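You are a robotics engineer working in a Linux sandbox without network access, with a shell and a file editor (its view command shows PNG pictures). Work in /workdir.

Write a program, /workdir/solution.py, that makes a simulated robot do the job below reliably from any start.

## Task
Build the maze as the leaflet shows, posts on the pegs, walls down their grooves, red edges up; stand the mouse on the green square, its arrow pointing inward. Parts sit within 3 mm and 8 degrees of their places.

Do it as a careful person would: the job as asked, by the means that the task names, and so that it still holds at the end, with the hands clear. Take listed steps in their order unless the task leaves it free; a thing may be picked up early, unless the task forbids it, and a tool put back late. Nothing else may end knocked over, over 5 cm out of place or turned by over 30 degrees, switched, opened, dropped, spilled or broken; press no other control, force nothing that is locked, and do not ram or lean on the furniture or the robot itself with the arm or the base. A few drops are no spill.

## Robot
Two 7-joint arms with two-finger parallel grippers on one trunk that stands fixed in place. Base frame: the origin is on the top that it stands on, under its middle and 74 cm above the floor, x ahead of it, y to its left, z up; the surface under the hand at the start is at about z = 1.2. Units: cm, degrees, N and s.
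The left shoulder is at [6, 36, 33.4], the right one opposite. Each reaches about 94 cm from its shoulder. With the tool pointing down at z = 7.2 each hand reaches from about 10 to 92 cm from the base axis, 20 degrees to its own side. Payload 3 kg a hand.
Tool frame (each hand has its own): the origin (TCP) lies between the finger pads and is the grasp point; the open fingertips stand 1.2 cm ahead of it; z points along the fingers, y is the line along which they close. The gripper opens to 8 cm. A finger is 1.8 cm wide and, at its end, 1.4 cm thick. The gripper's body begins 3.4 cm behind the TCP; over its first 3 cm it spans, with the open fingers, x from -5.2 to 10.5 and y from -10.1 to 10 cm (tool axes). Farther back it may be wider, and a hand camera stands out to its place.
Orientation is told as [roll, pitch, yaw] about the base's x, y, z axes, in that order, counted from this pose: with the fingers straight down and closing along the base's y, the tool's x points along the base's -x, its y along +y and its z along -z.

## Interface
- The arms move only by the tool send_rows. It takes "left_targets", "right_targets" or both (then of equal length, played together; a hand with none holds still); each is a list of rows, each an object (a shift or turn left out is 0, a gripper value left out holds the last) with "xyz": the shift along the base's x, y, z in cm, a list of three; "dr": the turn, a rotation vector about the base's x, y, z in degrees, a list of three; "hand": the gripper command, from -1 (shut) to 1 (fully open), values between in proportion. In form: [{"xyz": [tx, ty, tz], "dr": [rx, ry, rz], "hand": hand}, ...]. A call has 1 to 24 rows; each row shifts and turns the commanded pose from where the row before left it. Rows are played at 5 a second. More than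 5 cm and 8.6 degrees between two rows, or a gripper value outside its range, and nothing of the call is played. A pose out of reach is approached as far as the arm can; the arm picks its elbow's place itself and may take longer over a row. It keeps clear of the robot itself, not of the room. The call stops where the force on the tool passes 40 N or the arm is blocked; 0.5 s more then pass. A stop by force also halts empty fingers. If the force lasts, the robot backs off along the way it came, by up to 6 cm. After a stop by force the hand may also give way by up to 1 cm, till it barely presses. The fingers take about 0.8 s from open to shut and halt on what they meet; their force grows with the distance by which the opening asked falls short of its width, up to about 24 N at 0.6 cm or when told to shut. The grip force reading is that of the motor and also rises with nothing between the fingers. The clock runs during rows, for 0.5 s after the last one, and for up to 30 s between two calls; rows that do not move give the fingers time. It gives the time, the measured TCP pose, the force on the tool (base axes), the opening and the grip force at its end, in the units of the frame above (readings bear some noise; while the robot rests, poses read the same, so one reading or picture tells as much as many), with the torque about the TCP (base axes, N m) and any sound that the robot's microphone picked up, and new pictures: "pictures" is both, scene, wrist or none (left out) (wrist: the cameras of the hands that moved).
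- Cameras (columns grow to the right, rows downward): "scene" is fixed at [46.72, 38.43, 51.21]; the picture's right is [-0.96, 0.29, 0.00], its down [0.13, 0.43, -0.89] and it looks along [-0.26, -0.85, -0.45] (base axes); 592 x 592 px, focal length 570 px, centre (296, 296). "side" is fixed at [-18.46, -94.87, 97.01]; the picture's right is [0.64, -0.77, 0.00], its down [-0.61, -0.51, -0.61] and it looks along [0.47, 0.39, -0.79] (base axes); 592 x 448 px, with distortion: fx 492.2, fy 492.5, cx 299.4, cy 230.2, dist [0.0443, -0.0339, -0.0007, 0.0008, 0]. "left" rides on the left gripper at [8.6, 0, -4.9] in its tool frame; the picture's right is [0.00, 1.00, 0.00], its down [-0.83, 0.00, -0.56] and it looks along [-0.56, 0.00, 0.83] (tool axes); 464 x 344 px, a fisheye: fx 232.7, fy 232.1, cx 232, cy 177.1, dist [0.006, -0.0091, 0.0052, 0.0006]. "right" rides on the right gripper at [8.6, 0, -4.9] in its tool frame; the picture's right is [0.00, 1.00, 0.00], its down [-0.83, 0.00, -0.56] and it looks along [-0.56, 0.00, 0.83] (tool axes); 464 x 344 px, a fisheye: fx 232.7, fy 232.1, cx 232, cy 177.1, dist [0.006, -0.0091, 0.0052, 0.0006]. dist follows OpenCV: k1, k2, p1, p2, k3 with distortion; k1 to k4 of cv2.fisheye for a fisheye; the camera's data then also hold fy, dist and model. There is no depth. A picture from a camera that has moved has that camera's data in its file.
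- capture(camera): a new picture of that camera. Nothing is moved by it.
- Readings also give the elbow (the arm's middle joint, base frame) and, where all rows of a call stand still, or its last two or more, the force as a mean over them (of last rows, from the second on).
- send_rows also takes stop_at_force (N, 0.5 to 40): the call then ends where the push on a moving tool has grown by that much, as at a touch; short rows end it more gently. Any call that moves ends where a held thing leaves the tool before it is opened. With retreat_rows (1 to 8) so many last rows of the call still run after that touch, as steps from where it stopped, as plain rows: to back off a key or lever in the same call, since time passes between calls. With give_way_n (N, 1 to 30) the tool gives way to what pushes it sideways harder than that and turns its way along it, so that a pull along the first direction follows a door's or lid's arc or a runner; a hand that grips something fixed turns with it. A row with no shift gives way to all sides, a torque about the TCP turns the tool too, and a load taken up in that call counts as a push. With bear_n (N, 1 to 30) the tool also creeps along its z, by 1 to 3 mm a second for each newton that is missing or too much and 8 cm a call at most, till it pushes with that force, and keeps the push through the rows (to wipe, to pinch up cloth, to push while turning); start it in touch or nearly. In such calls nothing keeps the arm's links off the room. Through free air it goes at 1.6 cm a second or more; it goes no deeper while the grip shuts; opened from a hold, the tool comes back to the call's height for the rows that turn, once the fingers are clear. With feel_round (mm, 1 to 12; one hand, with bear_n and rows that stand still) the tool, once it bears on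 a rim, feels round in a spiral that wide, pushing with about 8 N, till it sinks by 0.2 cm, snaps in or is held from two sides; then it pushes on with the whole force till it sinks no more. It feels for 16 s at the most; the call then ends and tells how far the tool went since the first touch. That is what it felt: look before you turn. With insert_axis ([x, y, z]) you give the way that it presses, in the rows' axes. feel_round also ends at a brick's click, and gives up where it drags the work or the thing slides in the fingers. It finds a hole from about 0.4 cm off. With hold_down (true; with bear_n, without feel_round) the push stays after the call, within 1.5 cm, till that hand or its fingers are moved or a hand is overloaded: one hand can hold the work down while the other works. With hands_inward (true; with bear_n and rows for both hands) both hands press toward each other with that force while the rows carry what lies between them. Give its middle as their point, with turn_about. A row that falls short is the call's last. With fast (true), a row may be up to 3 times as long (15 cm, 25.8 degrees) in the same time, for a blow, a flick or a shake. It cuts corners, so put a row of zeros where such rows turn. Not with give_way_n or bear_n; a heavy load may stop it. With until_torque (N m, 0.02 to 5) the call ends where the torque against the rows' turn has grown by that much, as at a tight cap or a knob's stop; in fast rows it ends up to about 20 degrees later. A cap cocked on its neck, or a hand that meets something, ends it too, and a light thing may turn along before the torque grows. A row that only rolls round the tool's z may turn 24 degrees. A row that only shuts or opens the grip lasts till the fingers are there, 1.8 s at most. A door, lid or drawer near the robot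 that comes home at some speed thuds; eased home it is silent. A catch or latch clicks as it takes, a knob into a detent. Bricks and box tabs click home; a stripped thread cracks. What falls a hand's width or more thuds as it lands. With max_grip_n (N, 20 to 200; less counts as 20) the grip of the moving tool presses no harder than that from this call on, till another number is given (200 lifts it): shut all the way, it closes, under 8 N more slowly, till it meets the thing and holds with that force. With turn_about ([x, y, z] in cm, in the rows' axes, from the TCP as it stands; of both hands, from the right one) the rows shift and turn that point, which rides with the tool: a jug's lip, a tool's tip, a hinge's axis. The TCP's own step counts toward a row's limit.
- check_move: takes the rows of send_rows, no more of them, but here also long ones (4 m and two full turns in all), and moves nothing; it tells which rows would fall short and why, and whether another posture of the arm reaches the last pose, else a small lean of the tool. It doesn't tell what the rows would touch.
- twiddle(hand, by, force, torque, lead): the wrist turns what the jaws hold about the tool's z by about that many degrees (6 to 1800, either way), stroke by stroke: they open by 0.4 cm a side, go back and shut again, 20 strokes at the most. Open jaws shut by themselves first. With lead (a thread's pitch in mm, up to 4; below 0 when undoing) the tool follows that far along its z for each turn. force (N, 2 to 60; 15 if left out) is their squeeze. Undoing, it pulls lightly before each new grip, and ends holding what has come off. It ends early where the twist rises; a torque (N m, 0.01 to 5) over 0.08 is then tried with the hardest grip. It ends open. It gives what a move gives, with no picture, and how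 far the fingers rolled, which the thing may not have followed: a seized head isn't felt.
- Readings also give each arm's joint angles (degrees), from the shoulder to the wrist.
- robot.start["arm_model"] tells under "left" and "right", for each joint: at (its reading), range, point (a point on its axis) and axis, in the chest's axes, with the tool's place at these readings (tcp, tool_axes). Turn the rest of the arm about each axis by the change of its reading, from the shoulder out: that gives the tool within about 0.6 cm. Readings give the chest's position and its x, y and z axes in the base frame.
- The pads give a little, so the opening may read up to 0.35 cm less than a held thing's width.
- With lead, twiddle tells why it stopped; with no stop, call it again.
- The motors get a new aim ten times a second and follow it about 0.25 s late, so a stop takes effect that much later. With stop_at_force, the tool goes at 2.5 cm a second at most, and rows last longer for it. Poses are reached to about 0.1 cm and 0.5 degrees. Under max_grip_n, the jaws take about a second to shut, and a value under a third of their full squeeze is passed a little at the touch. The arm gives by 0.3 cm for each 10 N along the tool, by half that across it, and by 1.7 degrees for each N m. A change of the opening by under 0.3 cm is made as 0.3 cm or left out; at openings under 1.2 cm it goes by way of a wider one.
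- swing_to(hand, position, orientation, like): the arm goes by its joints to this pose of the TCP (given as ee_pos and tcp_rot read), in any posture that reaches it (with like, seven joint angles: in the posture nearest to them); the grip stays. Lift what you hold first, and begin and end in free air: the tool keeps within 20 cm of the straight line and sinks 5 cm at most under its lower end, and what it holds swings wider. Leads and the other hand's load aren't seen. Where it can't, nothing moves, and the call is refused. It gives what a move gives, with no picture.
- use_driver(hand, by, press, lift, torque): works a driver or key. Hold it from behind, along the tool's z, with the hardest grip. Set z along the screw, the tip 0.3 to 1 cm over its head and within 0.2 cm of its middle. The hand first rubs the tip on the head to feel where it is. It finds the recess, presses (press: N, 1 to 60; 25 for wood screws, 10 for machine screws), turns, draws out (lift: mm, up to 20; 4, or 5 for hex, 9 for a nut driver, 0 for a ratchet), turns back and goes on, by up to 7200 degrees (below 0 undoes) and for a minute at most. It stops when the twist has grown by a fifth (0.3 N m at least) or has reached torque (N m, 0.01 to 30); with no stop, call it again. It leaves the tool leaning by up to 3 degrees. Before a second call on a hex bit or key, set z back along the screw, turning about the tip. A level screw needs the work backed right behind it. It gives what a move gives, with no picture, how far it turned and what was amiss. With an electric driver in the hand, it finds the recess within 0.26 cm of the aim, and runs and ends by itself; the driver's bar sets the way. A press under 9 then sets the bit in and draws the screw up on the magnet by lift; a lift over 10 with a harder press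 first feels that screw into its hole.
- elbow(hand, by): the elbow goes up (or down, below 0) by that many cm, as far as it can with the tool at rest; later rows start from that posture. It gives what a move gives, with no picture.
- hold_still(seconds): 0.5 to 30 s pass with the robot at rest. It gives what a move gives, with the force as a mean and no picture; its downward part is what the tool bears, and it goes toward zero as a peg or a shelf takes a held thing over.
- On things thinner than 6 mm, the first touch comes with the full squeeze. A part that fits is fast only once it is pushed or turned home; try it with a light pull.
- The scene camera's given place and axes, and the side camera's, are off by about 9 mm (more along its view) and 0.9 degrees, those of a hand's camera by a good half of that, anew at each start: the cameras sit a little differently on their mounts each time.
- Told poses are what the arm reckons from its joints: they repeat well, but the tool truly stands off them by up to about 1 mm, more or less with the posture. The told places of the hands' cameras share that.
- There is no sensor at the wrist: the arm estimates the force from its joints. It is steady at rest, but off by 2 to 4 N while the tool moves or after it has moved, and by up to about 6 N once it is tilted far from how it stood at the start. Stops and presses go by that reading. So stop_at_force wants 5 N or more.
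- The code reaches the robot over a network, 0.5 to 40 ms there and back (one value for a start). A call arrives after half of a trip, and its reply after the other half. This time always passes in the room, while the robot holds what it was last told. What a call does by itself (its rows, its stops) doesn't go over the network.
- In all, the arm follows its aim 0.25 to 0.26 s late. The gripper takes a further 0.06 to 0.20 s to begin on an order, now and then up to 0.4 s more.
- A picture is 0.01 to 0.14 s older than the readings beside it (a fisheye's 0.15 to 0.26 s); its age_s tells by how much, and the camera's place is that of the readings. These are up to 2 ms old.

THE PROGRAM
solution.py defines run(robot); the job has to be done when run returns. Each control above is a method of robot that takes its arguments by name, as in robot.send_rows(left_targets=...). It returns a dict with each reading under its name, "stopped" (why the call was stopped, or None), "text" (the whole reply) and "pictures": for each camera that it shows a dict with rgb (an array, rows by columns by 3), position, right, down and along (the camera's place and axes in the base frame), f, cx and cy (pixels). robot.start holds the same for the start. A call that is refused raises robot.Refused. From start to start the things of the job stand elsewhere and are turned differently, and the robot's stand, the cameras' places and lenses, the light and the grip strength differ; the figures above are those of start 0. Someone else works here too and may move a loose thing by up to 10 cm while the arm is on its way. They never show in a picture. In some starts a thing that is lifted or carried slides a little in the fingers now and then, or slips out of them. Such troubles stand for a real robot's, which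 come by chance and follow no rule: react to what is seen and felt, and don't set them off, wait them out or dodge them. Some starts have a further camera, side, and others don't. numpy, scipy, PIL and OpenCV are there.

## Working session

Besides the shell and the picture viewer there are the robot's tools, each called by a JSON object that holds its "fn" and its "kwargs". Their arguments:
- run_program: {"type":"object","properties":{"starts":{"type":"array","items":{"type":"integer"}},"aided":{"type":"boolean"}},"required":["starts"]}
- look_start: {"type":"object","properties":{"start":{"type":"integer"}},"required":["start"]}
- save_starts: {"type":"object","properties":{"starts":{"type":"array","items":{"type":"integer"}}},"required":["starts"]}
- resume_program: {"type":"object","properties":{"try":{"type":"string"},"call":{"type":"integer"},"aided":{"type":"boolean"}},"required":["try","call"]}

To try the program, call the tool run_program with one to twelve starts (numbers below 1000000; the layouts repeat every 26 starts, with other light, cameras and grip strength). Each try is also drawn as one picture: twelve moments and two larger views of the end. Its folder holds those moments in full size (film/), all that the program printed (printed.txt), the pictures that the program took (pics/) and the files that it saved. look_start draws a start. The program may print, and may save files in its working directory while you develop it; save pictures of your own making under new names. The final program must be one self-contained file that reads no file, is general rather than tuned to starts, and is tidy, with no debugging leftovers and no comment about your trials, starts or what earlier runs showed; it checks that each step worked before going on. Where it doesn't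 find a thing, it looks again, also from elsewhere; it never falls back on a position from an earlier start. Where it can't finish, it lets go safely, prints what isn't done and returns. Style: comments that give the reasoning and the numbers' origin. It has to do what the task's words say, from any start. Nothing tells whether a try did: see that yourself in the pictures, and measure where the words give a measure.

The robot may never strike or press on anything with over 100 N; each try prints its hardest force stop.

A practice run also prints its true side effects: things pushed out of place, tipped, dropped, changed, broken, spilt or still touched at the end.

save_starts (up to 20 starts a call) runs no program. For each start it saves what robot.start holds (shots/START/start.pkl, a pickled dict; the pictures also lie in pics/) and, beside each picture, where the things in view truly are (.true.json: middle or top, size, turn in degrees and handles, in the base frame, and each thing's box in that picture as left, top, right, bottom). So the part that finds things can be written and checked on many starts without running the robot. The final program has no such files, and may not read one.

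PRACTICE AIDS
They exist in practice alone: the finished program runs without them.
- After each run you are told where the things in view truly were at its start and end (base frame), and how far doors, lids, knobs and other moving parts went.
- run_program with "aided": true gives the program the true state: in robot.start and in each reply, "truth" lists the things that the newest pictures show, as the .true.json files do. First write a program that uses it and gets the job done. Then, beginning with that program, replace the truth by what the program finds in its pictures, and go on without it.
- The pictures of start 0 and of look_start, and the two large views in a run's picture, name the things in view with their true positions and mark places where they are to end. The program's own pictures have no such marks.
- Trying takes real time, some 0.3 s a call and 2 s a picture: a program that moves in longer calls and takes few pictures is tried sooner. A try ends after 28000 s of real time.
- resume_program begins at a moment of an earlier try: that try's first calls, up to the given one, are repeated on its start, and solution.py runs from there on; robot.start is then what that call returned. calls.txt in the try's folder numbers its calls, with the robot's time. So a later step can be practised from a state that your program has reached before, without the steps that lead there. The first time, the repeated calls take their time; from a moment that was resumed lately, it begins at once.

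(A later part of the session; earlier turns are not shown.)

{"fn": "run_program", "kwargs": {"starts": [500017,1123,1129,1134,1137,1120,1135,1124,1132,1141,1149,1128]}}

```text
start 500017: the program ran to its end; ended at 846 s after 578 calls; force stops 1, the hardest at 40 N; side effects: none; picture: runs/059_start500017/film.png
truly, at the start (base frame, cm): maze post middle [39.4, -32.2, 1.8], turned 148.0 degrees; maze post middle [34.0, 32.2, 1.8], turned 27.0 degrees; maze post middle [16.9, -30.7, 1.8], turned -3.0 degrees; maze post middle [48.6, 37.2, 1.8], turned 15.0 degrees; maze post middle [39.7, -37.8, 1.8], turned 51.0 degrees; maze post middle [29.6, 35.5, 1.8], turned -137.0 degrees; maze wall middle [39.3, 33.9, 1.8], turned 106.0 degrees; maze wall middle [52.5, -37.7, 1.8], turned 8.0 degrees; maze wall middle [16.6, 28.5, 1.8], turned 76.0 degrees; maze wall middle [12.2, -16.6, 1.8], turned -101.0 degrees; maze wall middle [47.0, 28.7, 1.8], turned -94.0 degrees; maze wall middle [31.3, -26.6, 1.8], turned -94.0 degrees; maze wall middle [11.1, 13.3, 1.8], turned 50.0 degrees; maze wall middle [45.7, -27.1, 1.8], turned 91.0 degrees; maze wall middle [57.1, 28.0, 1.8], turned -93.0 degrees; robot mouse middle [41.4, -44.1, 1.1], turned -132.0 degrees
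truly, at the end (base frame, cm): maze post middle [31.6, 1.4, 3.0], turned 90.0 degrees; maze post middle [31.6, 11.0, 3.0], turned -179.0 degrees; maze post middle [41.2, -8.2, 3.0], turned 180.0 degrees; maze post middle [41.2, 11.0, 3.0], turned -93.0 degrees; maze post middle [31.6, -8.2, 3.0], turned 0.0 degrees; maze post middle [41.2, 1.4, 3.0], turned 0.0 degrees; maze wall middle [26.8, 11.0, 3.0], turned 0.0 degrees; maze wall middle [31.6, -12.9, 3.0], turned 89.0 degrees; maze wall middle [22.0, -3.4, 3.0], turned -90.0 degrees; maze wall middle [22.0, -13.0, 3.0], turned 90.0 degrees; maze wall middle [46.1, -8.3, 3.0], turned -180.0 degrees; maze wall middle [41.2, -3.5, 3.0], turned -90.0 degrees; maze wall middle [36.4, 11.1, 3.0], turned 0.0 degrees; maze wall middle [36.4, 1.3, 3.0], turned 180.0 degrees; maze wall middle [22.0, 6.2, 3.0], turned 90.0 degrees; robot mouse middle [26.8, 15.9, 2.3], turned -90.0 degrees
Searching: a post slipped out of the fingers.

start 1123: the program ran to its end; ended at 862 s after 616 calls; force stops 0; side effects: none; picture: runs/059_start1123/film.png
truly, at the start (base frame, cm): maze post middle [41.8, -52.3, 1.8], turned 157.0 degrees; maze post middle [53.5, -5.0, 1.8], turned 71.0 degrees; maze post middle [5.7, -59.5, 1.8], turned 101.0 degrees; maze post middle [28.3, -3.8, 1.8], turned -62.0 degrees; maze post middle [24.7, -75.7, 1.8], turned 76.0 degrees; maze post middle [38.2, -0.7, 1.8], turned -132.0 degrees; maze wall middle [20.2, -3.0, 1.8], turned 175.0 degrees; maze wall middle [26.4, -56.2, 1.8], turned 177.0 degrees; maze wall middle [59.4, 7.0, 1.8], turned 12.0 degrees; maze wall middle [12.1, -23.7, 1.8], turned 137.0 degrees; maze wall middle [30.6, 3.7, 1.8], turned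 -52.0 degrees; maze wall middle [41.1, -73.5, 1.8], turned 9.0 degrees; maze wall middle [43.5, 2.9, 1.8], turned -94.0 degrees; maze wall middle [17.8, -46.8, 1.8], turned -125.0 degrees; maze wall middle [29.8, 12.6, 1.8], turned -134.0 degrees; robot mouse middle [39.0, -62.1, 1.1], turned 129.0 degrees
truly, at the end (base frame, cm): maze post middle [41.2, -38.2, 3.0], turned -4.0 degrees; maze post middle [41.2, -28.6, 3.0], turned -87.0 degrees; maze post middle [41.2, -19.0, 3.0], turned 179.0 degrees; maze post middle [31.6, -28.6, 3.0], turned 175.0 degrees; maze post middle [31.6, -19.0, 3.0], turned -178.0 degrees; maze post middle [31.6, -38.2, 3.0], turned -178.0 degrees; maze wall middle [36.5, -18.9, 3.0], turned -1.0 degrees; maze wall middle [22.0, -43.0, 3.0], turned 90.0 degrees; maze wall middle [26.8, -19.0, 3.0], turned -180.0 degrees; maze wall middle [22.1, -23.8, 3.0], turned 90.0 degrees; maze wall middle [31.7, -43.0, 3.0], turned 90.0 degrees; maze wall middle [46.1, -38.2, 3.0], turned 0.0 degrees; maze wall middle [41.3, -33.4, 3.0], turned 90.0 degrees; maze wall middle [22.0, -33.4, 3.0], turned 90.0 degrees; maze wall middle [36.5, -28.7, 3.0], turned -180.0 degrees; robot mouse middle [26.9, -14.2, 2.3], turned -90.0 degrees
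Searching: a wall slipped out of the fingers.
Trying again: the wall does not go in.
Trying again: the wall does not go in.
Trying again: the wall does not go in.
Searching: a wall slipped out of the fingers.

start 1129: the program ran to its end; ended at 772 s after 560 calls; force stops 0; side effects: none; picture: runs/059_start1129/film.png
truly, at the start (base frame, cm): maze post middle [39.4, -32.1, 1.8], turned 148.0 degrees; maze post middle [34.0, 32.2, 1.8], turned 27.0 degrees; maze post middle [16.9, -30.7, 1.8], turned -3.0 degrees; maze post middle [48.6, 37.2, 1.8], turned 15.0 degrees; maze post middle [39.7, -37.7, 1.8], turned 51.0 degrees; maze post middle [29.6, 35.5, 1.8], turned -137.0 degrees; maze wall middle [39.3, 33.9, 1.8], turned 107.0 degrees; maze wall middle [52.5, -37.7, 1.8], turned 8.0 degrees; maze wall middle [16.6, 28.5, 1.8], turned 76.0 degrees; maze wall middle [12.2, -16.6, 1.8], turned -101.0 degrees; maze wall middle [47.0, 28.7, 1.8], turned -94.0 degrees; maze wall middle [31.3, -26.6, 1.8], turned -94.0 degrees; maze wall middle [11.1, 13.3, 1.8], turned 50.0 degrees; maze wall middle [45.7, -27.1, 1.8], turned 91.0 degrees; maze wall middle [57.0, 28.0, 1.8], turned -93.0 degrees; robot mouse middle [41.5, -44.1, 1.1], turned -132.0 degrees
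truly, at the end (base frame, cm): maze post middle [31.6, 1.4, 3.0], turned 88.0 degrees; maze post middle [31.6, 11.0, 3.0], turned -88.0 degrees; maze post middle [41.2, 1.4, 3.0], turned 92.0 degrees; maze post middle [41.2, -8.2, 3.0], turned 0.0 degrees; maze post middle [31.6, -8.2, 3.0], turned -90.0 degrees; maze post middle [41.2, 11.0, 3.0], turned -90.0 degrees; maze wall middle [31.6, -12.9, 3.0], turned 90.0 degrees; maze wall middle [26.9, 11.0, 3.0], turned 0.0 degrees; maze wall middle [22.0, -3.4, 3.0], turned 90.0 degrees; maze wall middle [22.0, -13.0, 3.0], turned 90.0 degrees; maze wall middle [46.1, -8.2, 3.0], turned 180.0 degrees; maze wall middle [41.2, -3.5, 3.0], turned -90.0 degrees; maze wall middle [36.4, 11.1, 3.0], turned 0.0 degrees; maze wall middle [36.4, 1.3, 3.0], turned 180.0 degrees; maze wall middle [22.0, 6.2, 3.0], turned 90.0 degrees; robot mouse middle [26.8, 15.9, 2.3], turned -90.0 degrees
Trying again: a post is no longer where it was.
Trying again: the fingers did not close on the mouse.
Trying again: a mouse is no longer where it was.

start 1134: the program ran to its end; ended at 826 s after 571 calls; force stops 0; side effects: none; picture: runs/059_start1134/film.png
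truly, at the start (base frame, cm): maze post middle [12.3, -3.7, 1.8], turned -129.0 degrees; maze post middle [38.9, 41.8, 1.8], turned 137.0 degrees; maze post middle [56.1, -25.2, 1.8], turned -89.0 degrees; maze post middle [39.1, 25.6, 1.8], turned 106.0 degrees; maze post middle [51.6, -45.5, 1.8], turned 178.0 degrees; maze post middle [24.2, 28.1, 1.8], turned -168.0 degrees; maze wall middle [47.4, 42.9, 1.8], turned 131.0 degrees; maze wall middle [20.6, -19.8, 1.8], turned -173.0 degrees; maze wall middle [14.1, 18.9, 1.8], turned -97.0 degrees; maze wall middle [26.0, -43.9, 1.8], turned 65.0 degrees; maze wall middle [16.8, 35.0, 1.8], turned -98.0 degrees; maze wall middle [21.5, -29.4, 1.8], turned -50.0 degrees; maze wall middle [46.2, 23.8, 1.8], turned 158.0 degrees; maze wall middle [40.7, -28.4, 1.8], turned -68.0 degrees; maze wall middle [6.5, 15.3, 1.8], turned 12.0 degrees; robot mouse middle [34.2, -28.7, 1.1], turned 8.0 degrees
truly, at the end (base frame, cm): maze post middle [41.2, 1.4, 3.0], turned -180.0 degrees; maze post middle [31.6, -8.2, 3.0], turned -90.0 degrees; maze post middle [41.2, -8.2, 3.0], turned 0.0 degrees; maze post middle [31.6, 11.0, 3.0], turned -90.0 degrees; maze post middle [31.6, 1.4, 3.0], turned 0.0 degrees; maze post middle [41.2, 11.0, 3.0], turned -90.0 degrees; maze wall middle [41.3, -3.5, 3.0], turned 90.0 degrees; maze wall middle [31.6, -13.1, 3.0], turned -90.0 degrees; maze wall middle [46.0, -8.2, 3.0], turned -180.0 degrees; maze wall middle [36.5, 11.0, 3.0], turned 0.0 degrees; maze wall middle [22.0, -3.5, 3.0], turned 90.0 degrees; maze wall middle [22.0, -13.1, 3.0], turned 90.0 degrees; maze wall middle [26.8, 11.1, 3.0], turned 0.0 degrees; maze wall middle [36.3, 1.4, 3.0], turned 0.0 degrees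; maze wall middle [22.0, 6.2, 3.0], turned 90.0 degrees; robot mouse middle [26.8, 15.8, 2.3], turned -90.0 degrees
Trying again: the fingers did not close on the mouse.
Trying again: a mouse is no longer where it was.

start 1137: the program ran to its end; ended at 1794 s after 921 calls; force stops 0; side effects: none; picture: runs/059_start1137/film.png
truly, at the start (base frame, cm): maze post middle [18.3, -61.5, 1.8], turned 24.0 degrees; maze post middle [21.1, -4.4, 1.8], turned 58.0 degrees; maze post middle [36.3, -76.4, 1.8], turned 12.0 degrees; maze post middle [10.5, -15.2, 1.8], turned 46.0 degrees; maze post middle [24.4, -73.4, 1.8], turned -80.0 degrees; maze post middle [17.5, -13.1, 1.8], turned 71.0 degrees; maze wall middle [26.0, 17.2, 1.8], turned 130.0 degrees; maze wall middle [18.8, -31.9, 1.8], turned -109.0 degrees; maze wall middle [29.9, -0.6, 1.8], turned -124.0 degrees; maze wall middle [49.3, -60.0, 1.8], turned -95.0 degrees; maze wall middle [4.0, 6.9, 1.8], turned -178.0 degrees; maze wall middle [34.0, -63.6, 1.8], turned 35.0 degrees; maze wall middle [51.3, -1.1, 1.8], turned 51.0 degrees; maze wall middle [20.6, -68.0, 1.8], turned -5.0 degrees; maze wall middle [41.4, 5.2, 1.8], turned 34.0 degrees; robot mouse middle [12.5, -59.1, 1.1], turned 3.0 degrees
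truly, at the end (base frame, cm): maze post middle [41.2, -38.2, 3.0], turned 89.0 degrees; maze post middle [31.6, -28.6, 3.0], turned -3.0 degrees; maze post middle [31.6, -19.0, 3.0], turned -90.0 degrees; maze post middle [41.2, -19.0, 3.0], turned 89.0 degrees; maze post middle [31.6, -38.2, 3.0], turned -89.0 degrees; maze post middle [41.2, -28.6, 3.0], turned 1.0 degrees; maze wall middle [46.1, -38.2, 3.0], turned 0.0 degrees; maze wall middle [18.4, -20.0, 1.8], turned -109.0 degrees; maze wall middle [41.3, -33.4, 3.0], turned -90.0 degrees; maze wall middle [26.8, -19.0, 3.0], turned 0.0 degrees; maze wall middle [28.4, -14.6, 1.7], turned -2.0 degrees; maze wall middle [36.4, -18.9, 3.0], turned 0.0 degrees; maze wall middle [31.7, -43.0, 3.0], turned -90.0 degrees; maze wall middle [22.0, -33.4, 3.0], turned 90.0 degrees; maze wall middle [36.4, -28.6, 3.0], turned 0.0 degrees; robot mouse middle [12.5, -59.1, 1.1], turned 3.0 degrees
Searching: a wall slipped out of the fingers.
Not finished: the wall would not go in. Still to be put in: wall at [(1, 0), (2, 0)], wall at [(3, 0), (4, 0)], mouse at [(0.5, 0.5)]

start 1120: the program ran to its end; ended at 770 s after 566 calls; force stops 0; side effects: none; picture: runs/059_start1120/film.png
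truly, at the start (base frame, cm): maze post middle [40.6, -70.0, 1.8], turned 122.0 degrees; maze post middle [10.6, -3.2, 1.8], turned -163.0 degrees; maze post middle [28.6, -71.4, 1.8], turned 68.0 degrees; maze post middle [10.8, -22.0, 1.8], turned 42.0 degrees; maze post middle [49.4, -59.3, 1.8], turned 151.0 degrees; maze post middle [17.4, -2.2, 1.8], turned 179.0 degrees; maze wall middle [8.7, -8.3, 1.8], turned -11.0 degrees; maze wall middle [17.3, -31.3, 1.8], turned -100.0 degrees; maze wall middle [16.9, 7.6, 1.8], turned 149.0 degrees; maze wall middle [40.1, -56.6, 1.8], turned -124.0 degrees; maze wall middle [45.8, 12.8, 1.8], turned 117.0 degrees; maze wall middle [13.0, -48.0, 1.8], turned -165.0 degrees; maze wall middle [29.6, 3.0, 1.8], turned -90.0 degrees; maze wall middle [27.6, -63.5, 1.8], turned -39.0 degrees; maze wall middle [45.8, -1.2, 1.8], turned -179.0 degrees; robot mouse middle [10.6, -61.8, 1.1], turned -145.0 degrees
truly, at the end (base frame, cm): maze post middle [31.6, -38.2, 3.0], turned -180.0 degrees; maze post middle [41.2, -19.0, 3.0], turned 92.0 degrees; maze post middle [31.6, -19.0, 3.0], turned 90.0 degrees; maze post middle [41.2, -28.6, 3.0], turned 90.0 degrees; maze post middle [31.6, -28.6, 3.0], turned -90.0 degrees; maze post middle [41.2, -38.2, 3.0], turned -1.0 degrees; maze wall middle [22.0, -43.0, 3.0], turned -90.0 degrees; maze wall middle [22.0, -33.3, 3.0], turned -90.0 degrees; maze wall middle [26.8, -19.0, 3.0], turned 180.0 degrees; maze wall middle [36.4, -19.0, 3.0], turned 180.0 degrees; maze wall middle [36.4, -28.6, 3.0], turned -180.0 degrees; maze wall middle [22.0, -23.8, 3.0], turned -90.0 degrees; maze wall middle [46.0, -38.3, 3.0], turned -180.0 degrees; maze wall middle [31.6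, -43.1, 3.0], turned -90.0 degrees; maze wall middle [41.2, -33.4, 3.0], turned 90.0 degrees; robot mouse middle [26.8, -14.1, 2.3], turned -90.0 degrees

start 1135: the program ran to its end; ended at 799 s after 570 calls; force stops 0; side effects: none; picture: runs/059_start1135/film.png
truly, at the start (base frame, cm): maze post middle [37.2, -57.0, 1.8], turned -76.0 degrees; maze post middle [26.1, 16.0, 1.8], turned -33.0 degrees; maze post middle [46.0, -56.6, 1.8], turned -85.0 degrees; maze post middle [17.3, -12.3, 1.8], turned -71.0 degrees; maze post middle [25.3, -53.7, 1.8], turned -54.0 degrees; maze post middle [11.9, -3.4, 1.8], turned 63.0 degrees; maze wall middle [17.2, 16.6, 1.8], turned 160.0 degrees; maze wall middle [57.8, -56.7, 1.8], turned 17.0 degrees; maze wall middle [31.7, 3.1, 1.8], turned 14.0 degrees; maze wall middle [35.4, -46.1, 1.8], turned 90.0 degrees; maze wall middle [15.9, 27.1, 1.8], turned 8.0 degrees; maze wall middle [31.9, -68.7, 1.8], turned -118.0 degrees; maze wall middle [8.9, 9.7, 1.8], turned -169.0 degrees; maze wall middle [48.4, -49.0, 1.8], turned 125.0 degrees; maze wall middle [46.4, 23.2, 1.8], turned -136.0 degrees; robot mouse middle [19.1, -60.2, 1.1], turned 53.0 degrees
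truly, at the end (base frame, cm): maze post middle [41.2, -28.2, 3.0], turned 0.0 degrees; maze post middle [31.6, -28.2, 3.0], turned 0.0 degrees; maze post middle [31.6, -18.6, 3.0], turned -91.0 degrees; maze post middle [41.2, -18.6, 3.0], turned 180.0 degrees; maze post middle [31.6, -9.0, 3.0], turned 0.0 degrees; maze post middle [41.2, -9.0, 3.0], turned 85.0 degrees; maze wall middle [46.1, -28.2, 3.0], turned 0.0 degrees; maze wall middle [41.2, -23.4, 3.0], turned 90.0 degrees; maze wall middle [22.0, -13.9, 3.0], turned -90.0 degrees; maze wall middle [36.4, -8.9, 3.0], turned -180.0 degrees; maze wall middle [22.0, -23.4, 3.0], turned 90.0 degrees; maze wall middle [31.6, -32.9, 3.0], turned 90.0 degrees; maze wall middle [22.0, -33.1, 3.0], turned -90.0 degrees; maze wall middle [26.9, -9.0, 3.0], turned 0.0 degrees; maze wall middle [36.5, -18.7, 3.0], turned 0.0 degrees; robot mouse middle [26.7, -4.1, 2.3], turned -90.0 degrees
Trying again: the wall cannot be taken as planned.
Trying again: the fingers did not close on the wall.
Trying again: the fingers did not close on the wall.
Trying again: a mouse is no longer where it was.

start 1124: the program ran to its end; ended at 749 s after 531 calls; force stops 0; side effects: none; picture: runs/059_start1124/film.png
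truly, at the start (base frame, cm): maze post middle [38.5, -30.8, 1.8], turned -105.0 degrees; maze post middle [13.5, 10.3, 1.8], turned -35.0 degrees; maze post middle [31.7, -47.6, 1.8], turned 44.0 degrees; maze post middle [16.0, -0.4, 1.8], turned -158.0 degrees; maze post middle [13.5, -20.3, 1.8], turned 107.0 degrees; maze post middle [9.6, 24.1, 1.8], turned -96.0 degrees; maze wall middle [25.8, 33.2, 1.8], turned -106.0 degrees; maze wall middle [52.8, -35.4, 1.8], turned 23.0 degrees; maze wall middle [7.3, 15.3, 1.8], turned -169.0 degrees; maze wall middle [25.1, -26.5, 1.8], turned -100.0 degrees; maze wall middle [42.6, 38.8, 1.8], turned 23.0 degrees; maze wall middle [9.6, -12.0, 1.8], turned 126.0 degrees; maze wall middle [55.9, 31.5, 1.8], turned -142.0 degrees; maze wall middle [25.1, -35.9, 1.8], turned -40.0 degrees; maze wall middle [33.1, 32.0, 1.8], turned 153.0 degrees; robot mouse middle [45.0, -24.8, 1.1], turned -82.0 degrees
truly, at the end (base frame, cm): maze post middle [31.6, -8.2, 3.0], turned 180.0 degrees; maze post middle [31.6, 11.0, 3.0], turned -179.0 degrees; maze post middle [41.2, 11.0, 3.0], turned 86.0 degrees; maze post middle [31.6, 1.4, 3.0], turned 179.0 degrees; maze post middle [41.2, -8.2, 3.0], turned 0.0 degrees; maze post middle [41.2, 1.4, 3.0], turned 90.0 degrees; maze wall middle [22.0, 6.2, 3.0], turned 90.0 degrees; maze wall middle [26.8, 11.0, 3.0], turned 0.0 degrees; maze wall middle [31.7, -12.9, 3.0], turned -90.0 degrees; maze wall middle [41.2, -3.4, 3.0], turned 90.0 degrees; maze wall middle [36.4, 1.3, 3.0], turned 0.0 degrees; maze wall middle [46.0, -8.2, 3.0], turned 0.0 degrees; maze wall middle [22.0, -3.5, 3.0], turned -90.0 degrees; maze wall middle [22.0, -13.0, 3.0], turned -90.0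 degrees; maze wall middle [36.3, 11.1, 3.0], turned -180.0 degrees; robot mouse middle [26.8, 15.9, 2.3], turned -90.0 degrees
Searching: a wall slipped out of the fingers.

start 1132: the program ran to its end; ended at 849 s after 607 calls; force stops 1, the hardest at 51 N; side effects: none; picture: runs/059_start1132/film.png
truly, at the start (base frame, cm): maze post middle [36.0, -80.8, 1.8], turned -68.0 degrees; maze post middle [26.2, 1.1, 1.8], turned 53.0 degrees; maze post middle [32.4, -62.7, 1.8], turned -133.0 degrees; maze post middle [11.0, -25.2, 1.8], turned -166.0 degrees; maze post middle [38.8, -88.0, 1.8], turned -127.0 degrees; maze post middle [13.3, -15.1, 1.8], turned -154.0 degrees; maze wall middle [19.3, -10.0, 1.8], turned -107.0 degrees; maze wall middle [6.3, -72.9, 1.8], turned -62.0 degrees; maze wall middle [11.1, 4.1, 1.8], turned 11.0 degrees; maze wall middle [17.3, -74.9, 1.8], turned 137.0 degrees; maze wall middle [51.1, -3.2, 1.8], turned -151.0 degrees; maze wall middle [55.1, -72.7, 1.8], turned -31.0 degrees; maze wall middle [35.0, -3.8, 1.8], turned -32.0 degrees; maze wall middle [24.3, -73.3, 1.8], turned 100.0 degrees; maze wall middle [44.3, -11.9, 1.8], turned -117.0 degrees; robot mouse middle [15.8, -59.7, 1.1], turned -20.0 degrees
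truly, at the end (base frame, cm): maze post middle [31.6, -38.6, 3.0], turned 0.0 degrees; maze post middle [31.6, -48.2, 3.0], turned -3.0 degrees; maze post middle [41.2, -38.6, 3.0], turned 90.0 degrees; maze post middle [41.2, -48.2, 3.0], turned 0.0 degrees; maze post middle [31.6, -29.0, 3.0], turned -180.0 degrees; maze post middle [41.2, -29.0, 3.0], turned 0.0 degrees; maze wall middle [22.0, -53.0, 3.0], turned -90.0 degrees; maze wall middle [22.0, -43.4, 3.0], turned -90.0 degrees; maze wall middle [22.0, -33.7, 3.0], turned 90.0 degrees; maze wall middle [36.5, -29.0, 3.0], turned 180.0 degrees; maze wall middle [41.2, -43.4, 3.0], turned 90.0 degrees; maze wall middle [36.4, -38.6, 3.0], turned 0.0 degrees; maze wall middle [26.8, -29.0, 3.0], turned 1.0 degrees; maze wall middle [31.6, -53.1, 3.0], turned 90.0 degrees; maze wall middle [46.0, -48.2, 3.0], turned 180.0 degrees; robot mouse middle [26.8, -24.2, 2.3], turned -90.0 degrees
Trying again: the right arm was stopped in a swing: stopped (right hand): the force on the tool passed its limit at 51 N (the readings are from after the stop); the commanded pose is now the measured one.
Searching: a wall slipped out of the fingers.

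start 1141: the program ran to its end; ended at 686 s after 508 calls; force stops 0; side effects: none; picture: runs/059_start1141/film.png
truly, at the start (base frame, cm): maze post middle [10.3, -4.7, 1.8], turned -125.0 degrees; maze post middle [31.8, 43.3, 1.8], turned 18.0 degrees; maze post middle [27.0, -29.3, 1.8], turned -157.0 degrees; maze post middle [53.4, 42.0, 1.8], turned 166.0 degrees; maze post middle [27.2, -24.5, 1.8], turned 49.0 degrees; maze post middle [58.1, 35.1, 1.8], turned 71.0 degrees; maze wall middle [25.9, 26.2, 1.8], turned -1.0 degrees; maze wall middle [27.3, -39.7, 1.8], turned -178.0 degrees; maze wall middle [11.5, 3.4, 1.8], turned -120.0 degrees; maze wall middle [58.0, -34.4, 1.8], turned -125.0 degrees; maze wall middle [41.9, 33.2, 1.8], turned 148.0 degrees; maze wall middle [42.3, -35.2, 1.8], turned -63.0 degrees; maze wall middle [8.4, 21.0, 1.8], turned 33.0 degrees; maze wall middle [49.9, -26.7, 1.8], turned 4.0 degrees; maze wall middle [29.1, 37.2, 1.8], turned -135.0 degrees; robot mouse middle [11.4, -18.6, 1.1], turned -60.0 degrees
truly, at the end (base frame, cm): maze post middle [41.2, 1.4, 3.0], turned 90.0 degrees; maze post middle [41.2, -8.2, 3.0], turned 90.0 degrees; maze post middle [41.2, 11.0, 3.0], turned -90.0 degrees; maze post middle [31.6, -8.2, 3.0], turned 90.0 degrees; maze post middle [31.6, 1.4, 3.0], turned 89.0 degrees; maze post middle [31.6, 11.0, 3.0], turned -3.0 degrees; maze wall middle [31.6, -13.0, 3.0], turned -90.0 degrees; maze wall middle [36.5, 11.0, 3.0], turned 180.0 degrees; maze wall middle [22.0, 6.2, 3.0], turned -90.0 degrees; maze wall middle [26.8, 11.0, 3.0], turned 0.0 degrees; maze wall middle [41.2, -3.5, 3.0], turned 90.0 degrees; maze wall middle [46.1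, -8.3, 3.0], turned 0.0 degrees; maze wall middle [22.1, -3.4, 3.0], turned 90.0 degrees; maze wall middle [36.5, 1.3, 3.0], turned 0.0 degrees; maze wall middle [22.0, -13.1, 3.0], turned 90.0 degrees; robot mouse middle [26.9, 15.8, 2.3], turned -90.0 degrees

start 1149: the program ran to its end; ended at 697 s after 504 calls; force stops 0; side effects: none; picture: runs/059_start1149/film.png
truly, at the start (base frame, cm): maze post middle [41.8, -52.3, 1.8], turned 157.0 degrees; maze post middle [53.5, -5.0, 1.8], turned 71.0 degrees; maze post middle [5.7, -59.5, 1.8], turned 101.0 degrees; maze post middle [28.3, -3.8, 1.8], turned -62.0 degrees; maze post middle [24.7, -75.7, 1.8], turned 76.0 degrees; maze post middle [38.2, -0.7, 1.8], turned -132.0 degrees; maze wall middle [20.2, -3.0, 1.8], turned 175.0 degrees; maze wall middle [26.4, -56.2, 1.8], turned 177.0 degrees; maze wall middle [59.4, 7.0, 1.8], turned 12.0 degrees; maze wall middle [12.1, -23.7, 1.8], turned 137.0 degrees; maze wall middle [30.6, 3.7, 1.8], turned -52.0 degrees; maze wall middle [41.1, -73.5, 1.8], turned 9.0 degrees; maze wall middle [43.5, 2.9, 1.8], turned -94.0 degrees; maze wall middle [17.8, -46.8, 1.8], turned -125.0 degrees; maze wall middle [29.8, 12.6, 1.8], turned -134.0 degrees; robot mouse middle [39.0, -62.1, 1.1], turned 129.0 degrees
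truly, at the end (base frame, cm): maze post middle [41.2, -38.2, 3.0], turned -180.0 degrees; maze post middle [41.2, -28.6, 3.0], turned -90.0 degrees; maze post middle [41.2, -19.0, 3.0], turned -175.0 degrees; maze post middle [31.6, -28.6, 3.0], turned 179.0 degrees; maze post middle [31.6, -19.0, 3.0], turned 180.0 degrees; maze post middle [31.6, -38.2, 3.0], turned 180.0 degrees; maze wall middle [36.4, -19.1, 3.0], turned 0.0 degrees; maze wall middle [22.1, -43.0, 3.0], turned 90.0 degrees; maze wall middle [36.5, -28.7, 3.0], turned 0.0 degrees; maze wall middle [22.1, -23.8, 3.0], turned 90.0 degrees; maze wall middle [26.9, -19.0, 3.0], turned 180.0 degrees; maze wall middle [31.6, -43.0, 3.0], turned -90.0 degrees; maze wall middle [41.2, -33.4, 3.0], turned 90.0 degrees; maze wall middle [22.0, -33.4, 3.0], turned 90.0 degrees; maze wall middle [46.1, -38.2, 3.0], turned 180.0 degrees; robot mouse middle [27.0, -14.2, 2.3], turned -89.0 degrees

start 1128: the program ran to its end; ended at 735 s after 525 calls; force stops 0; side effects: none; picture: runs/059_start1128/film.png
truly, at the start (base frame, cm): maze post middle [52.2, -78.1, 1.8], turned -73.0 degrees; maze post middle [16.6, -49.3, 1.8], turned -116.0 degrees; maze post middle [9.5, -66.7, 1.8], turned 4.0 degrees; maze post middle [46.3, -3.6, 1.8], turned -52.0 degrees; maze post middle [13.0, -71.6, 1.8], turned 107.0 degrees; maze post middle [48.9, -13.6, 1.8], turned 159.0 degrees; maze wall middle [19.2, -24.3, 1.8], turned -23.0 degrees; maze wall middle [42.4, -79.8, 1.8], turned 100.0 degrees; maze wall middle [33.0, -22.3, 1.8], turned -37.0 degrees; maze wall middle [12.9, -82.0, 1.8], turned 134.0 degrees; maze wall middle [32.6, -11.6, 1.8], turned -166.0 degrees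; maze wall middle [60.8, -75.4, 1.8], turned 59.0 degrees; maze wall middle [44.4, -25.2, 1.8], turned -164.0 degrees; maze wall middle [23.3, -87.5, 1.8], turned 43.0 degrees; maze wall middle [42.7, -12.5, 1.8], turned 120.0 degrees; robot mouse middle [33.0, -82.5, 1.1], turned -28.0 degrees
truly, at the end (base frame, cm): maze post middle [31.6, -39.0, 3.0], turned -2.0 degrees; maze post middle [41.2, -58.2, 3.0], turned -180.0 degrees; maze post middle [41.2, -48.6, 3.0], turned 90.0 degrees; maze post middle [31.6, -58.2, 3.0], turned -90.0 degrees; maze post middle [41.2, -39.0, 3.0], turned 0.0 degrees; maze post middle [31.6, -48.6, 3.0], turned 90.0 degrees; maze wall middle [22.1, -63.0, 3.0], turned -90.0 degrees; maze wall middle [36.4, -48.6, 3.0], turned 0.0 degrees; maze wall middle [22.0, -43.8, 3.0], turned -90.0 degrees; maze wall middle [46.1, -58.2, 3.0], turned 180.0 degrees; maze wall middle [31.6, -63.0, 3.0], turned 90.0 degrees; maze wall middle [22.1, -53.3, 3.0], turned 90.0 degrees; maze wall middle [36.5, -39.1, 3.0], turned -180.0 degrees; maze wall middle [41.2, -53.4, 3.0], turned 90.0 degrees; maze wall middle [26.9, -39.0, 3.0], turned 0.0 degrees; robot mouse middle [26.7, -34.2, 2.3], turned -90.0 degrees
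Trying again: the mouse has shifted in the fingers.
```

```bash
cd /workdir && grep -nE "PLAN|FAULT|LOSS|# gone|NO PLAN|# fallen|PUT AWAY|# new" runs/059_start1137/log.txt | sed 's/array//g' | tail -n +28 | cut -c1-190 | head -60
```

```text
476:  # PLAN ('wall', (1, 1), (1, 2)) right wall [ 34.  -63.7   1.8] ([0.0, 0.0, 2.8], [0.0, 1.0, 0.0], 0, 0, 0) 0.59 direct short 0.0
507:  # PLAN ('wall', (2, 0), (3, 0)) left wall [ 18.8 -31.9   1.8] ('DRAG', ([-0.6, 12. ,  0. ]), ([ 19.6, -30. ,   5.1,  -1.1,  40. ,   2.9])) 6.37 relay
516:  # gone wall [ 18.8 -31.9   1.8]
530:  # new wall [ 18.5 -20.   -0. ] 71
532:  # PLAN ('wall', (2, 0), (3, 0)) right wall [ 20.6 -68.    1.8] ([3.9, 0.0, 3.0], [0.0, 1.0, 0.0], 60, 0, 0) 6.72 direct short 2.0
566:  # PLAN ('wall', (3, 0), (4, 0)) right wall [4.  6.8 1.8] ([3.9, 0.0, 3.0], [0.0, 1.0, 0.0], 60, 0, 0) 6.25 direct short 2.0
582:  # LOSS a wall slipped out of the fingers [ 28.6 -13.3   9.4  -3.9  -9.5 -26.1]
597:  # fallen wall [ 35.12 -16.05   1.58] [-0.01  1.   -0.  ] area 18.6 shares [0.73, 0.65, 0.51, 0.55]
598:  # PLAN ('wall', (3, 0), (4, 0)) right wall [ 35.1 -16.    1.6] ('PUSH', ([-2.2,  0.2,  0. ]), ([ 41.4, -16.7,   2.7,   0. ,   0. ,  84.3])) 15.39 relay
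603:  # gone wall [ 35.1 -16.    1.6]
623:  # fallen wall [ 33.73 -15.97   1.69] [-0. -1. -0.] area 15.1 shares [0.56, 0.64, 0.56, 0.66]
624:  # PLAN ('wall', (3, 0), (4, 0)) right wall [ 33.7 -16.    1.7] ('DRAG', ([-0.1,  1.5,  0. ]), ([ 33.7, -16. ,   3.4,   0. ,   0. ,  65.5])) 15.68 relay
629:  # gone wall [ 33.7 -16.    1.7]
647:  # fallen wall [ 33.69 -14.5    1.73] [-0.   -1.   -0.06] area 22.5 shares [0.44, 0.46, 0.68, 0.63]
648:  # PLAN ('wall', (3, 0), (4, 0)) right wall [ 33.7 -14.5   1.7] ('PUSH', ([-2.2,  0.2,  0. ]), ([ 40. , -15.1,   2.7,   0. ,   0. , 174.2])) 13.87 relay
653:  # gone wall [ 33.7 -14.5   1.7]
674:  # fallen wall [ 32.74 -14.43   1.7 ] [-0. -1. -0.] area 14.0 shares [0.41, 0.46, 0.62, 0.65]
675:  # PLAN ('wall', (3, 0), (4, 0)) right wall [ 32.7 -14.4   1.7] ('PUSH', ([-2.2,  0.2,  0. ]), ([ 39.1, -15.1,   2.7,   0. ,   0. ,  -6.2])) 13.81 relay
680:  # gone wall [ 32.7 -14.4   1.7]
700:  # fallen wall [ 31.8  -14.19   1.7 ] [-0.  1.  0.] area 23.6 shares [0.57, 0.62, 0.35, 0.45]
701:  # PLAN ('wall', (3, 0), (4, 0)) right wall [ 31.8 -14.2   1.7] ('PUSH', ([ 2.2, -0.2,  0. ]), ([ 25.4, -13.9,   2.9, -14.6,  16.3,  82.9])) 14.36 relay
707:  # gone wall [ 31.8 -14.2   1.7]
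726:  # fallen wall [ 33.23 -14.45   1.73] [-0.   -1.   -0.06] area 22.4 shares [0.42, 0.44, 0.62, 0.6]
727:  # PLAN ('wall', (3, 0), (4, 0)) right wall [ 33.2 -14.5   1.7] ('PUSH', ([-2.2,  0.2,  0. ]), ([ 39.5, -15.1,   2.7,  -0. ,  -0. , -95.8])) 14.27 relay
732:  # gone wall [ 33.2 -14.5   1.7]
752:  # fallen wall [ 31.83 -14.21   1.7 ] [ 0. -1.  0.] area 23.5 shares [0.36, 0.43, 0.59, 0.63]
753:  # PLAN ('wall', (3, 0), (4, 0)) right wall [ 31.8 -14.2   1.7] ('PUSH', ([-2.2,  0.2,  0. ]), ([ 38.1, -14.9,   2.7,   0. ,   0. , 174. ])) 14.36 relay
758:  # gone wall [ 31.8 -14.2   1.7]
778:  # fallen wall [ 30.92 -14.14   1.7 ] [-0. -1. -0.] area 16.8 shares [0.39, 0.45, 0.54, 0.56]
779:  # PLAN ('wall', (3, 0), (4, 0)) left wall [ 30.9 -14.1   1.7] ('PUSH', ([ 2.2, -0.2,  0. ]), ([ 24.6, -13.5,   2.7,   0. ,   0. , 174.3])) 14.34 relay
788:  # gone wall [ 30.9 -14.1   1.7]
806:  # fallen wall [ 31.88 -14.09   1.7 ] [ 0.  1. -0.] area 23.6 shares [0.62, 0.66, 0.38, 0.4]
807:  # PLAN ('wall', (3, 0), (4, 0)) left wall [ 31.9 -14.1   1.7] ('PUSH', ([ 2.2, -0.2,  0. ]), ([ 25.6, -13.5,   2.7,   0. ,   0. ,  -5.5])) 13.77 relay
813:  # gone wall [ 31.9 -14.1   1.7]
831:  # fallen wall [ 32.97 -13.95   1.71] [-0.02  1.   -0.05] area 23.7 shares [0.66, 0.61, 0.35, 0.33]
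832:  # PLAN ('wall', (3, 0), (4, 0)) left wall [ 33.  -13.9   1.7] ('PUSH', ([-2.2, -0.2,  0. ]), ([  39.6,  -13.4,    2.7,   -0. ,   -0. , -175. ])) 13.83 relay
837:  # gone wall [ 33.  -13.9   1.7]
855:  # fallen wall [ 32.03 -14.33   1.7 ] [ 0.  1. -0.] area 24.0 shares [0.59, 0.66, 0.33, 0.39]
856:  # PLAN ('wall', (3, 0), (4, 0)) left wall [ 32.  -14.3   1.7] ('PUSH', ([-2.2,  0.2,  0. ]), ([ 38.4, -14.8,   2.7,  -0. ,  -0. , -94.3])) 13.71 relay
861:  # gone wall [ 32.  -14.3   1.7]
879:  # fallen wall [ 30.65 -14.19   1.7 ] [ 0.  1. -0.] area 23.7 shares [0.6, 0.64, 0.34, 0.43]
880:  # PLAN ('wall', (3, 0), (4, 0)) left wall [ 30.6 -14.2   1.7] ('PUSH', ([-2.2,  0.2,  0. ]), ([ 37. , -14.6,   2.7,   0. ,   0. ,  -4.2])) 13.66 relay
885:  # gone wall [ 30.6 -14.2   1.7]
906:  # fallen wall [ 29.76 -13.9    1.71] [-0.  1.  0.] area 23.8 shares [0.56, 0.64, 0.39, 0.42]
907:  # PLAN ('wall', (3, 0), (4, 0)) left wall [ 29.8 -13.9   1.7] ('PUSH', ([ 2.2, -0.2,  0. ]), ([ 23.4, -13.4,   2.7,  -0. ,  -0. , -94.7])) 13.76 relay
912:  # gone wall [ 29.8 -13.9   1.7]
932:  # fallen wall [ 31.17 -14.28   1.7 ] [ 0.  1. -0.] area 23.6 shares [0.52, 0.6, 0.3, 0.38]
933:  # PLAN ('wall', (3, 0), (4, 0)) left wall [ 31.2 -14.3   1.7] ('PUSH', ([2.2, 0.2, 0. ]), ([ 24.6, -15. ,   2.7,   0. ,   0. ,  96.4])) 13.81 relay
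939:  # gone wall [ 31.2 -14.3   1.7]
958:  # fallen wall [ 32.37 -13.85   1.64] [-0.02 -1.   -0.04] area 22.7 shares [0.34, 0.35, 0.52, 0.48]
959:  # PLAN ('wall', (3, 0), (4, 0)) left wall [ 32.4 -13.9   1.6] ('PUSH', ([-2.2, -0.3,  0. ]), ([ 38.9, -12.9,   2.7,   0. ,   0. ,  98. ])) 13.76 relay
964:  # gone wall [ 32.4 -13.9   1.6]
984:  # fallen wall [ 31.   -14.22   1.63] [-0.02 -1.   -0.01] area 22.9 shares [0.32, 0.34, 0.48, 0.46]
985:  # PLAN ('wall', (3, 0), (4, 0)) left wall [ 31.  -14.2   1.6] ('PUSH', ([-2.2,  0. ,  0. ]), ([ 37.4, -14.3,   2.7,   0. ,   0. , 179.3])) 14.08 relay
990:  # gone wall [ 31.  -14.2   1.6]
1008:  # fallen wall [ 30.08 -14.38   1.7 ] [ 0.  1. -0.] area 23.7 shares [0.56, 0.64, 0.35, 0.38]
1009:  # PLAN ('wall', (3, 0), (4, 0)) left wall [ 30.1 -14.4   1.7] ('PUSH', ([-2.2,  0.4,  0. ]), ([ 36.5, -16.1,   2.9, -13.7,  16.8,  77.6])) 14.08 relay
1015:  # gone wall [ 30.1 -14.4   1.7]
1035:  # fallen wall [ 28.69 -13.79   1.7 ] [ 0.  1. -0.] area 22.1 shares [0.42, 0.47, 0.32, 0.38]
1036:  # PLAN ('wall', (3, 0), (4, 0)) left wall [ 28.7 -13.8   1.7] ('PUSH', ([-2.1, -0.8,  0. ]), ([ 35.1, -11.9,   2.7,   0. ,   0. , -69.1])) 14.03 relay
```

```bash
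cd /workdir && grep -n -B22 -A16 "stopped in a swing" runs/059_start1132/log.txt | grep -v "seen" | cut -c1-190
```

```text
564-  # held [ 0.04  0.08  0.01 -0.08  0.03  0.01] 0.82 0.88 
565-  # engaged? [-0.04  0.04  3.08 -0.29  0.06 -0.37]
566-    515.4 r rows [36.49, -28.96, 4.26] [-0.2, 12.0, -0.4] F[2.9, 1.4, 0.5] w0.92 g44.0 j[-11, 10, 21, 162, -5, 20, 15] 
567-    516.6 r rows [36.5, -29.03, 4.09] [-0.2, 12.0, -0.5] F[2.8, 0.7, -0.2] w0.92 g43.6 j[-11, 11, 21, 162, -6, 20, 16] STOP stopped in row 3 (right hand): the force on the tool changed b
568-  # seated [0.023 0.002 0.126]
569-    518.0 r rows [36.5, -29.03, 4.09] [-0.2, 12.0, -0.5] F[2.7, 0.8, -0.4] w1.65 g0.1 j[-11, 11, 21, 162, -6, 20, 16] 
570-    519.4 r rows [36.42, -28.96, 9.56] [-0.2, 12.0, -0.4] F[1.2, 0.7, 1.0] w1.65 g0.0 j[-12, -3, 26, 164, 8, 31, 6] 
571-  # view v064 cpu 51
572-  # sight board 0.75 [-0.002  0.003 -0.016  0.026  0.027 -0.041]
573-  # result ('wall', (1, 1), (1, 2)) [ 0.06  0.    0.    0.    0.1  -0.35] 0.82 True
574-  # PLAN ('wall', (1, 0), (2, 0)) right wall [19.3 -9.9  1.8] ([3.9, 0.0, 3.0], [0.0, 1.0, 0.0], 60, 0, 0) 6.92 direct short 2.0
575-    522.4 r rows [36.43, -28.97, 9.55] [-0.2, 12.0, -0.5] F[1.2, 0.6, 1.1] w2.05 g0.0 j[-12, -3, 26, 164, 8, 31, 7] 
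576-    524.3 r swing(0) [47.08, -6.62, 17.48] [1.3, 14.7, 36.8] F[0.0, 0.3, -0.5] w2.05 g0.2 j[6, 15, 30, 124, -7, 58, 4] 
577-    525.9 r swing(0) [21.62, -2.47, 9.48] [0.0, 59.8, 73.1] F[0.5, 0.8, -3.2] w2.05 g0.0 j[38, 36, 31, 117, -17, 94, 10] 
578-  # view v065 cpu 52
580-  # again [-0.    0.   -0.    0.   -0.   -0.01] 1.0
581-    528.0 r rows [20.95, -4.22, 6.26] [0.2, 60.3, 73.6] F[0.3, 2.1, -2.2] w2.05 g0.0 j[38, 39, 30, 120, -18, 90, 11] 
582-    530.1 r rows [20.41, -6.14, 2.99] [-0.8, 60.3, 72.2] F[2.6, 0.4, -0.7] w2.05 g0.0 j[38, 41, 28, 122, -20, 85, 12] 
583-    531.0 r rows [20.4, -6.14, 3.0] [-0.8, 59.9, 72.2] F[2.4, 0.7, -0.9] w0.92 g44.1 j[38, 41, 28, 122, -20, 84, 12] 
584-    532.8 r rows [21.53, -2.43, 9.48] [0.4, 60.2, 73.3] F[1.3, 2.0, -3.7] w0.86 g44.0 j[38, 36, 30, 117, -17, 94, 10] 
585-    534.2 r swing(8) [23.41, -13.49, 11.81] [-6.2, 61.3, 72.1] F[1.7, 2.6, -0.6] w0.86 g44.4 j[26, 23, 36, 136, -24, 89, 6] STOP stopped (right hand): the force on the tool passed its li
586:  # FAULT the right arm was stopped in a swing: stopped (right hand): the force on the tool passed its limit at 51 N (the readings are from after the stop); the commanded pose is now the
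587-  # PUT AWAY right wall
588-    539.4 r SLIPPED [21.27, -11.81, 10.78] [-6.3, 61.1, 63.0] F[3.5, 1.6, -2.0] w0.0 g30.2 j[26, 26, 35, 134, -17, 88, 11] STOP stopped (right hand): the held thing left the tool; the co
589-    540.1 r rows [21.29, -11.8, 10.81] [-6.3, 61.1, 63.0] F[3.5, 1.6, -2.1] w0.0 g30.5 j[26, 26, 35, 134, -17, 88, 11] 
590-  # LOSS a wall slipped out of the fingers [ 20.  -15.5   7.9  -3.4  -0.7  68.5]
591-    542.4 r swing(0) [22.0, -12.11, 21.9] [-0.6, 34.5, 59.3] F[2.4, 2.1, -1.1] w0.0 g29.8 j[33, -15, 25, 150, 3, 78, -6] 
592-  # view v066 cpu 56
594-  # search [ 20. -16.   8.] 30 missing 1 doubt 329.9
595-    545.9 r swing(1) [24.47, -9.23, 12.85] [-0.6, 34.6, 59.1] F[1.3, 1.7, 0.0] w0.0 g30.1 j[31, 5, 25, 146, -5, 64, 1] 
596-  # view v067 cpu 58
598-    550.4 r swing(1) [47.18, -41.91, 29.39] [2.9, 18.3, 16.1] F[0.9, -0.2, 1.0] w0.0 g30.1 j[-18, -10, 12, 133, -3, 75, -22] 
599-    552.6 r swing(2) [20.36, -75.28, 49.72] [0.0, -0.1, -25.1] F[1.0, 0.4, 1.0] w0.0 g29.9 j[-67, -25, -2, 120, -1, 85, -44] 
600-    554.4 l swing(1) [60.82, 50.97, 46.62] [20.7, -3.0, -29.6] F[-1.8, 0.9, -1.2] w1.65 g0.0 j[-43, -10, 29, 114, -10, 59, -39] 
601-    556.0 l swing(6) [57.0, 13.61, 26.51] [11.4, 3.7, -73.4] F[0.0, -0.4, -0.2] w1.65 g0.0 j[-19, 5, 46, 126, -20, 46, -34] 
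602-    558.3 l swing(0) [23.43, -9.56, 12.5] [-0.6, 0.0, -120.5] F[-0.7, -1.2, 0.6] w1.65 g0.1 j[15, 19, 51, 138, -26, 33, -33] 
```

```bash
cd /workdir && ls runs/059_start1132/film/ && grep -n "def fit_held" -A42 src/60_sight.py && sed -n 602,625p runs/059_start1132/log.txt | grep -E "fallen|PLAN|new" | cut -c1-200; sed -n 566,583p runs/059_start1137/log.txt | grep -v seen | cut -c1-180
```

```text
00_0s.png
01_36s.png
02_78s.png
03_105s.png
04_149s.png
05_209s.png
06_290s.png
07_400s.png
08_550s.png
09_647s.png
10_759s.png
11_849s.png
101:def fit_held(view, held, tool):
102-    """The pose of a held part in the frame of the tool that holds it, the share of
103-    its edges that agree, and whether it has slid.
104-
105-    The pads leave it free only to slide along them and to swivel between them. A free fit
106-    always agrees a little better, so it counts only if it is good, clearly better and clearly elsewhere."""
107-    upright = held.grip.upright
108-    edges, top = (moved(each[held.kind], held.expected) for each in (ALL_EDGES if upright else FALLEN_EDGES, TOP_EDGES))
109-    fingers = finger_boxes(tool, held.width)
110-
111-    def fit_from(start, coarse, fine):
112-        if upright:
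113-            start, _ = fit([view], top, start, coarse, (10, 6, 4), fingers)
114-        return fit([view], edges, start, fine, (4, 3, 2, 2) if upright else (8, 6, 4, 3, 2), fingers)
115-
116-    firm, share = fit_from(tool, *[(0.15, 0.1, 0.15, 0.3, 0.3, 0.3)] * 2)
117-    starts = [shift(z=-drop) @ tool @ turn('y', swivel) for drop in (0, 0.6, 1.2) for swivel in (0, -10, 10)]
118-    if held.kind == 'wall' and share < 0.6:  # its long sides alone reach about that, wherever it is along them
119-        starts += [pose(place=along * (tool @ held.expected)[:3, 0]) @ tool
120-                   for along in (-2.4, -1.6, -0.8, 0.8, 1.6, 2.4)]
121-    free, free_share = max((fit_from(start, (0.5, 0.1, 0.5, 0.3, 5, 0.3), (0.3, 0.1, 0.3, 0.3, 5, 0.3))
122-                            for start in starts),
123-                           key=lambda result: result[1])
124-    corners = outline(held.kind, held.expected)
125-    slid = (free_share > max(share + 0.15, (SURE[held.kind] - 0.1) * upright)
126-            and norm(view.project(apply(free, corners)) - view.project(apply(firm, corners))).max() > 2)
127-    note('held', untwist(inv(tool @ held.expected) @ (free if slid else firm) @ held.expected).round(2), round(share, 2), round(free_share, 2), 'SLID' * int(slid)) #DEV
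128-    return inv(tool) @ (free if slid else firm) @ held.expected, free_share if slid else share, slid
129-
130-
131-# ---------------------------------------------------------------------------
132-# Finding parts that have fallen
133-# ---------------------------------------------------------------------------
134-
135-def strange(view, known):
136-    """For every second row and column: 1 where an unknown part shows, -1 where the
137-    table or the board does, and 0 where that is unclear or one of the known boxes shows.
138-
139-    Upward faces are bright and neutral, with 1.5 to 1.7 times the wood's share of blue;
140-    upright faces are dim and take on the wood's colour; the board is under a quarter as bright as the wood."""
141-    red, _, blue = view.colours[:, ::2, ::2]
142-    hue, lit = view.tint[::2, ::2], view.lit[::2, ::2] > 0
143-    wood = lit & (blue < 0.7 * red) & (red > 40) & (np.abs(hue) < 10)
  # fallen wall [ 22.47 -12.65   0.5 ] [ 0. -1.  0.] area 25.4 shares [0.38, 0.44, 0.63, 0.72]
  # PLAN ('wall', (1, 0), (2, 0)) left wall [11.1  4.2  1.8] ([3.9, 0.0, 3.0], [0.0, 1.0, 0.0], 60, 0, 0) 9.06 direct short 2.0
  # PLAN ('wall', (3, 0), (4, 0)) right wall [4.  6.8 1.8] ([3.9, 0.0, 3.0], [0.0, 1.0, 0.0], 60, 0, 0) 6.25 direct short 2.0
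    563.4 r rows [22.08, -29.37, 12.02] [0.3, 60.3, 89.9] F[-0.7, -1.3, 0.4] w2.05 g0.1 j[18, -1, 36, 167, -32, 72, -9] 
    565.9 r swing(0) [30.4, -0.19, 13.89] [6.8, 24.1, 41.5] F[1.6, 0.5, 0.6] w2.05 g0.0 j[12, 14, 39, 134, 3, 57, 11] 
    567.3 r swing(0) [11.78, 7.05, 9.5] [-0.2, 59.9, 1.4] F[5.2, 0.6, -0.4] w2.05 g0.1 j[20, 34, 43, 132, 34, 59, 36] 
  # view v067 cpu 123
  # again [-0.    0.   -0.   -0.    0.   -0.01] 1.0
    569.5 r rows [9.96, 7.0, 6.2] [0.0, 60.1, 1.7] F[5.6, 0.6, -1.1] w2.05 g0.1 j[23, 39, 42, 132, 33, 54, 35] 
    571.6 r rows [8.13, 7.07, 3.05] [0.0, 60.0, 1.7] F[4.0, 1.2, -0.6] w2.05 g0.1 j[26, 44, 40, 132, 33, 50, 33] 
    572.5 r rows [8.13, 7.07, 3.05] [0.0, 60.1, 1.7] F[4.1, 1.1, -0.4] w0.94 g27.2 j[26, 44, 40, 132, 33, 50, 33] 
    574.2 r rows [11.94, 7.09, 9.45] [-0.1, 60.0, 1.7] F[3.7, 0.3, 0.4] w0.94 g27.1 j[21, 34, 43, 132, 33, 60, 36] 
    575.9 r swing(1) [30.94, -1.85, 11.75] [11.2, 43.0, -0.7] F[3.4, -0.6, -0.6] w0.94 g27.0 j[3, 20, 38, 136, 30, 57, 24] 
    576.9 r swing(0) [24.61, -6.03, 10.43] [5.8, 51.7, 0.3] F[3.8, 0.4, -1.0] w0.94 g27.3 j[5, 18, 35, 142, 30, 63, 21] 
    577.9 r swing(4) [28.69, -8.82, 13.81] [-1.7, 48.8, -18.9] F[4.3, 0.3, -0.8] w0.94 g26.9 j[1, 9, 32, 144, 34, 66, 28] 
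    579.0 r SLIPPED [31.72, -14.85, 13.01] [-2.6, 50.0, -28.5] F[4.7, 1.2, -0.9] w0.0 g19.2 j[-4, 9, 26, 146, 34, 67, 25] STOP stopped (right hand): the held thing left the tool; t
    579.7 r rows [31.66, -14.67, 13.02] [-2.5, 49.9, -28.2] F[3.9, 2.1, -1.0] w0.0 g19.3 j[-4, 9, 26, 146, 34, 67, 25] 
  # LOSS a wall slipped out of the fingers [ 28.6 -13.3   9.4  -3.9  -9.5 -26.1]
    581.3 r swing(5) [33.22, -13.03, 21.84] [0.4, 34.6, -0.3] F[2.4, 0.4, -0.1] w0.0 g19.1 j[1, -6, 30, 142, 21, 76, 20] 
```

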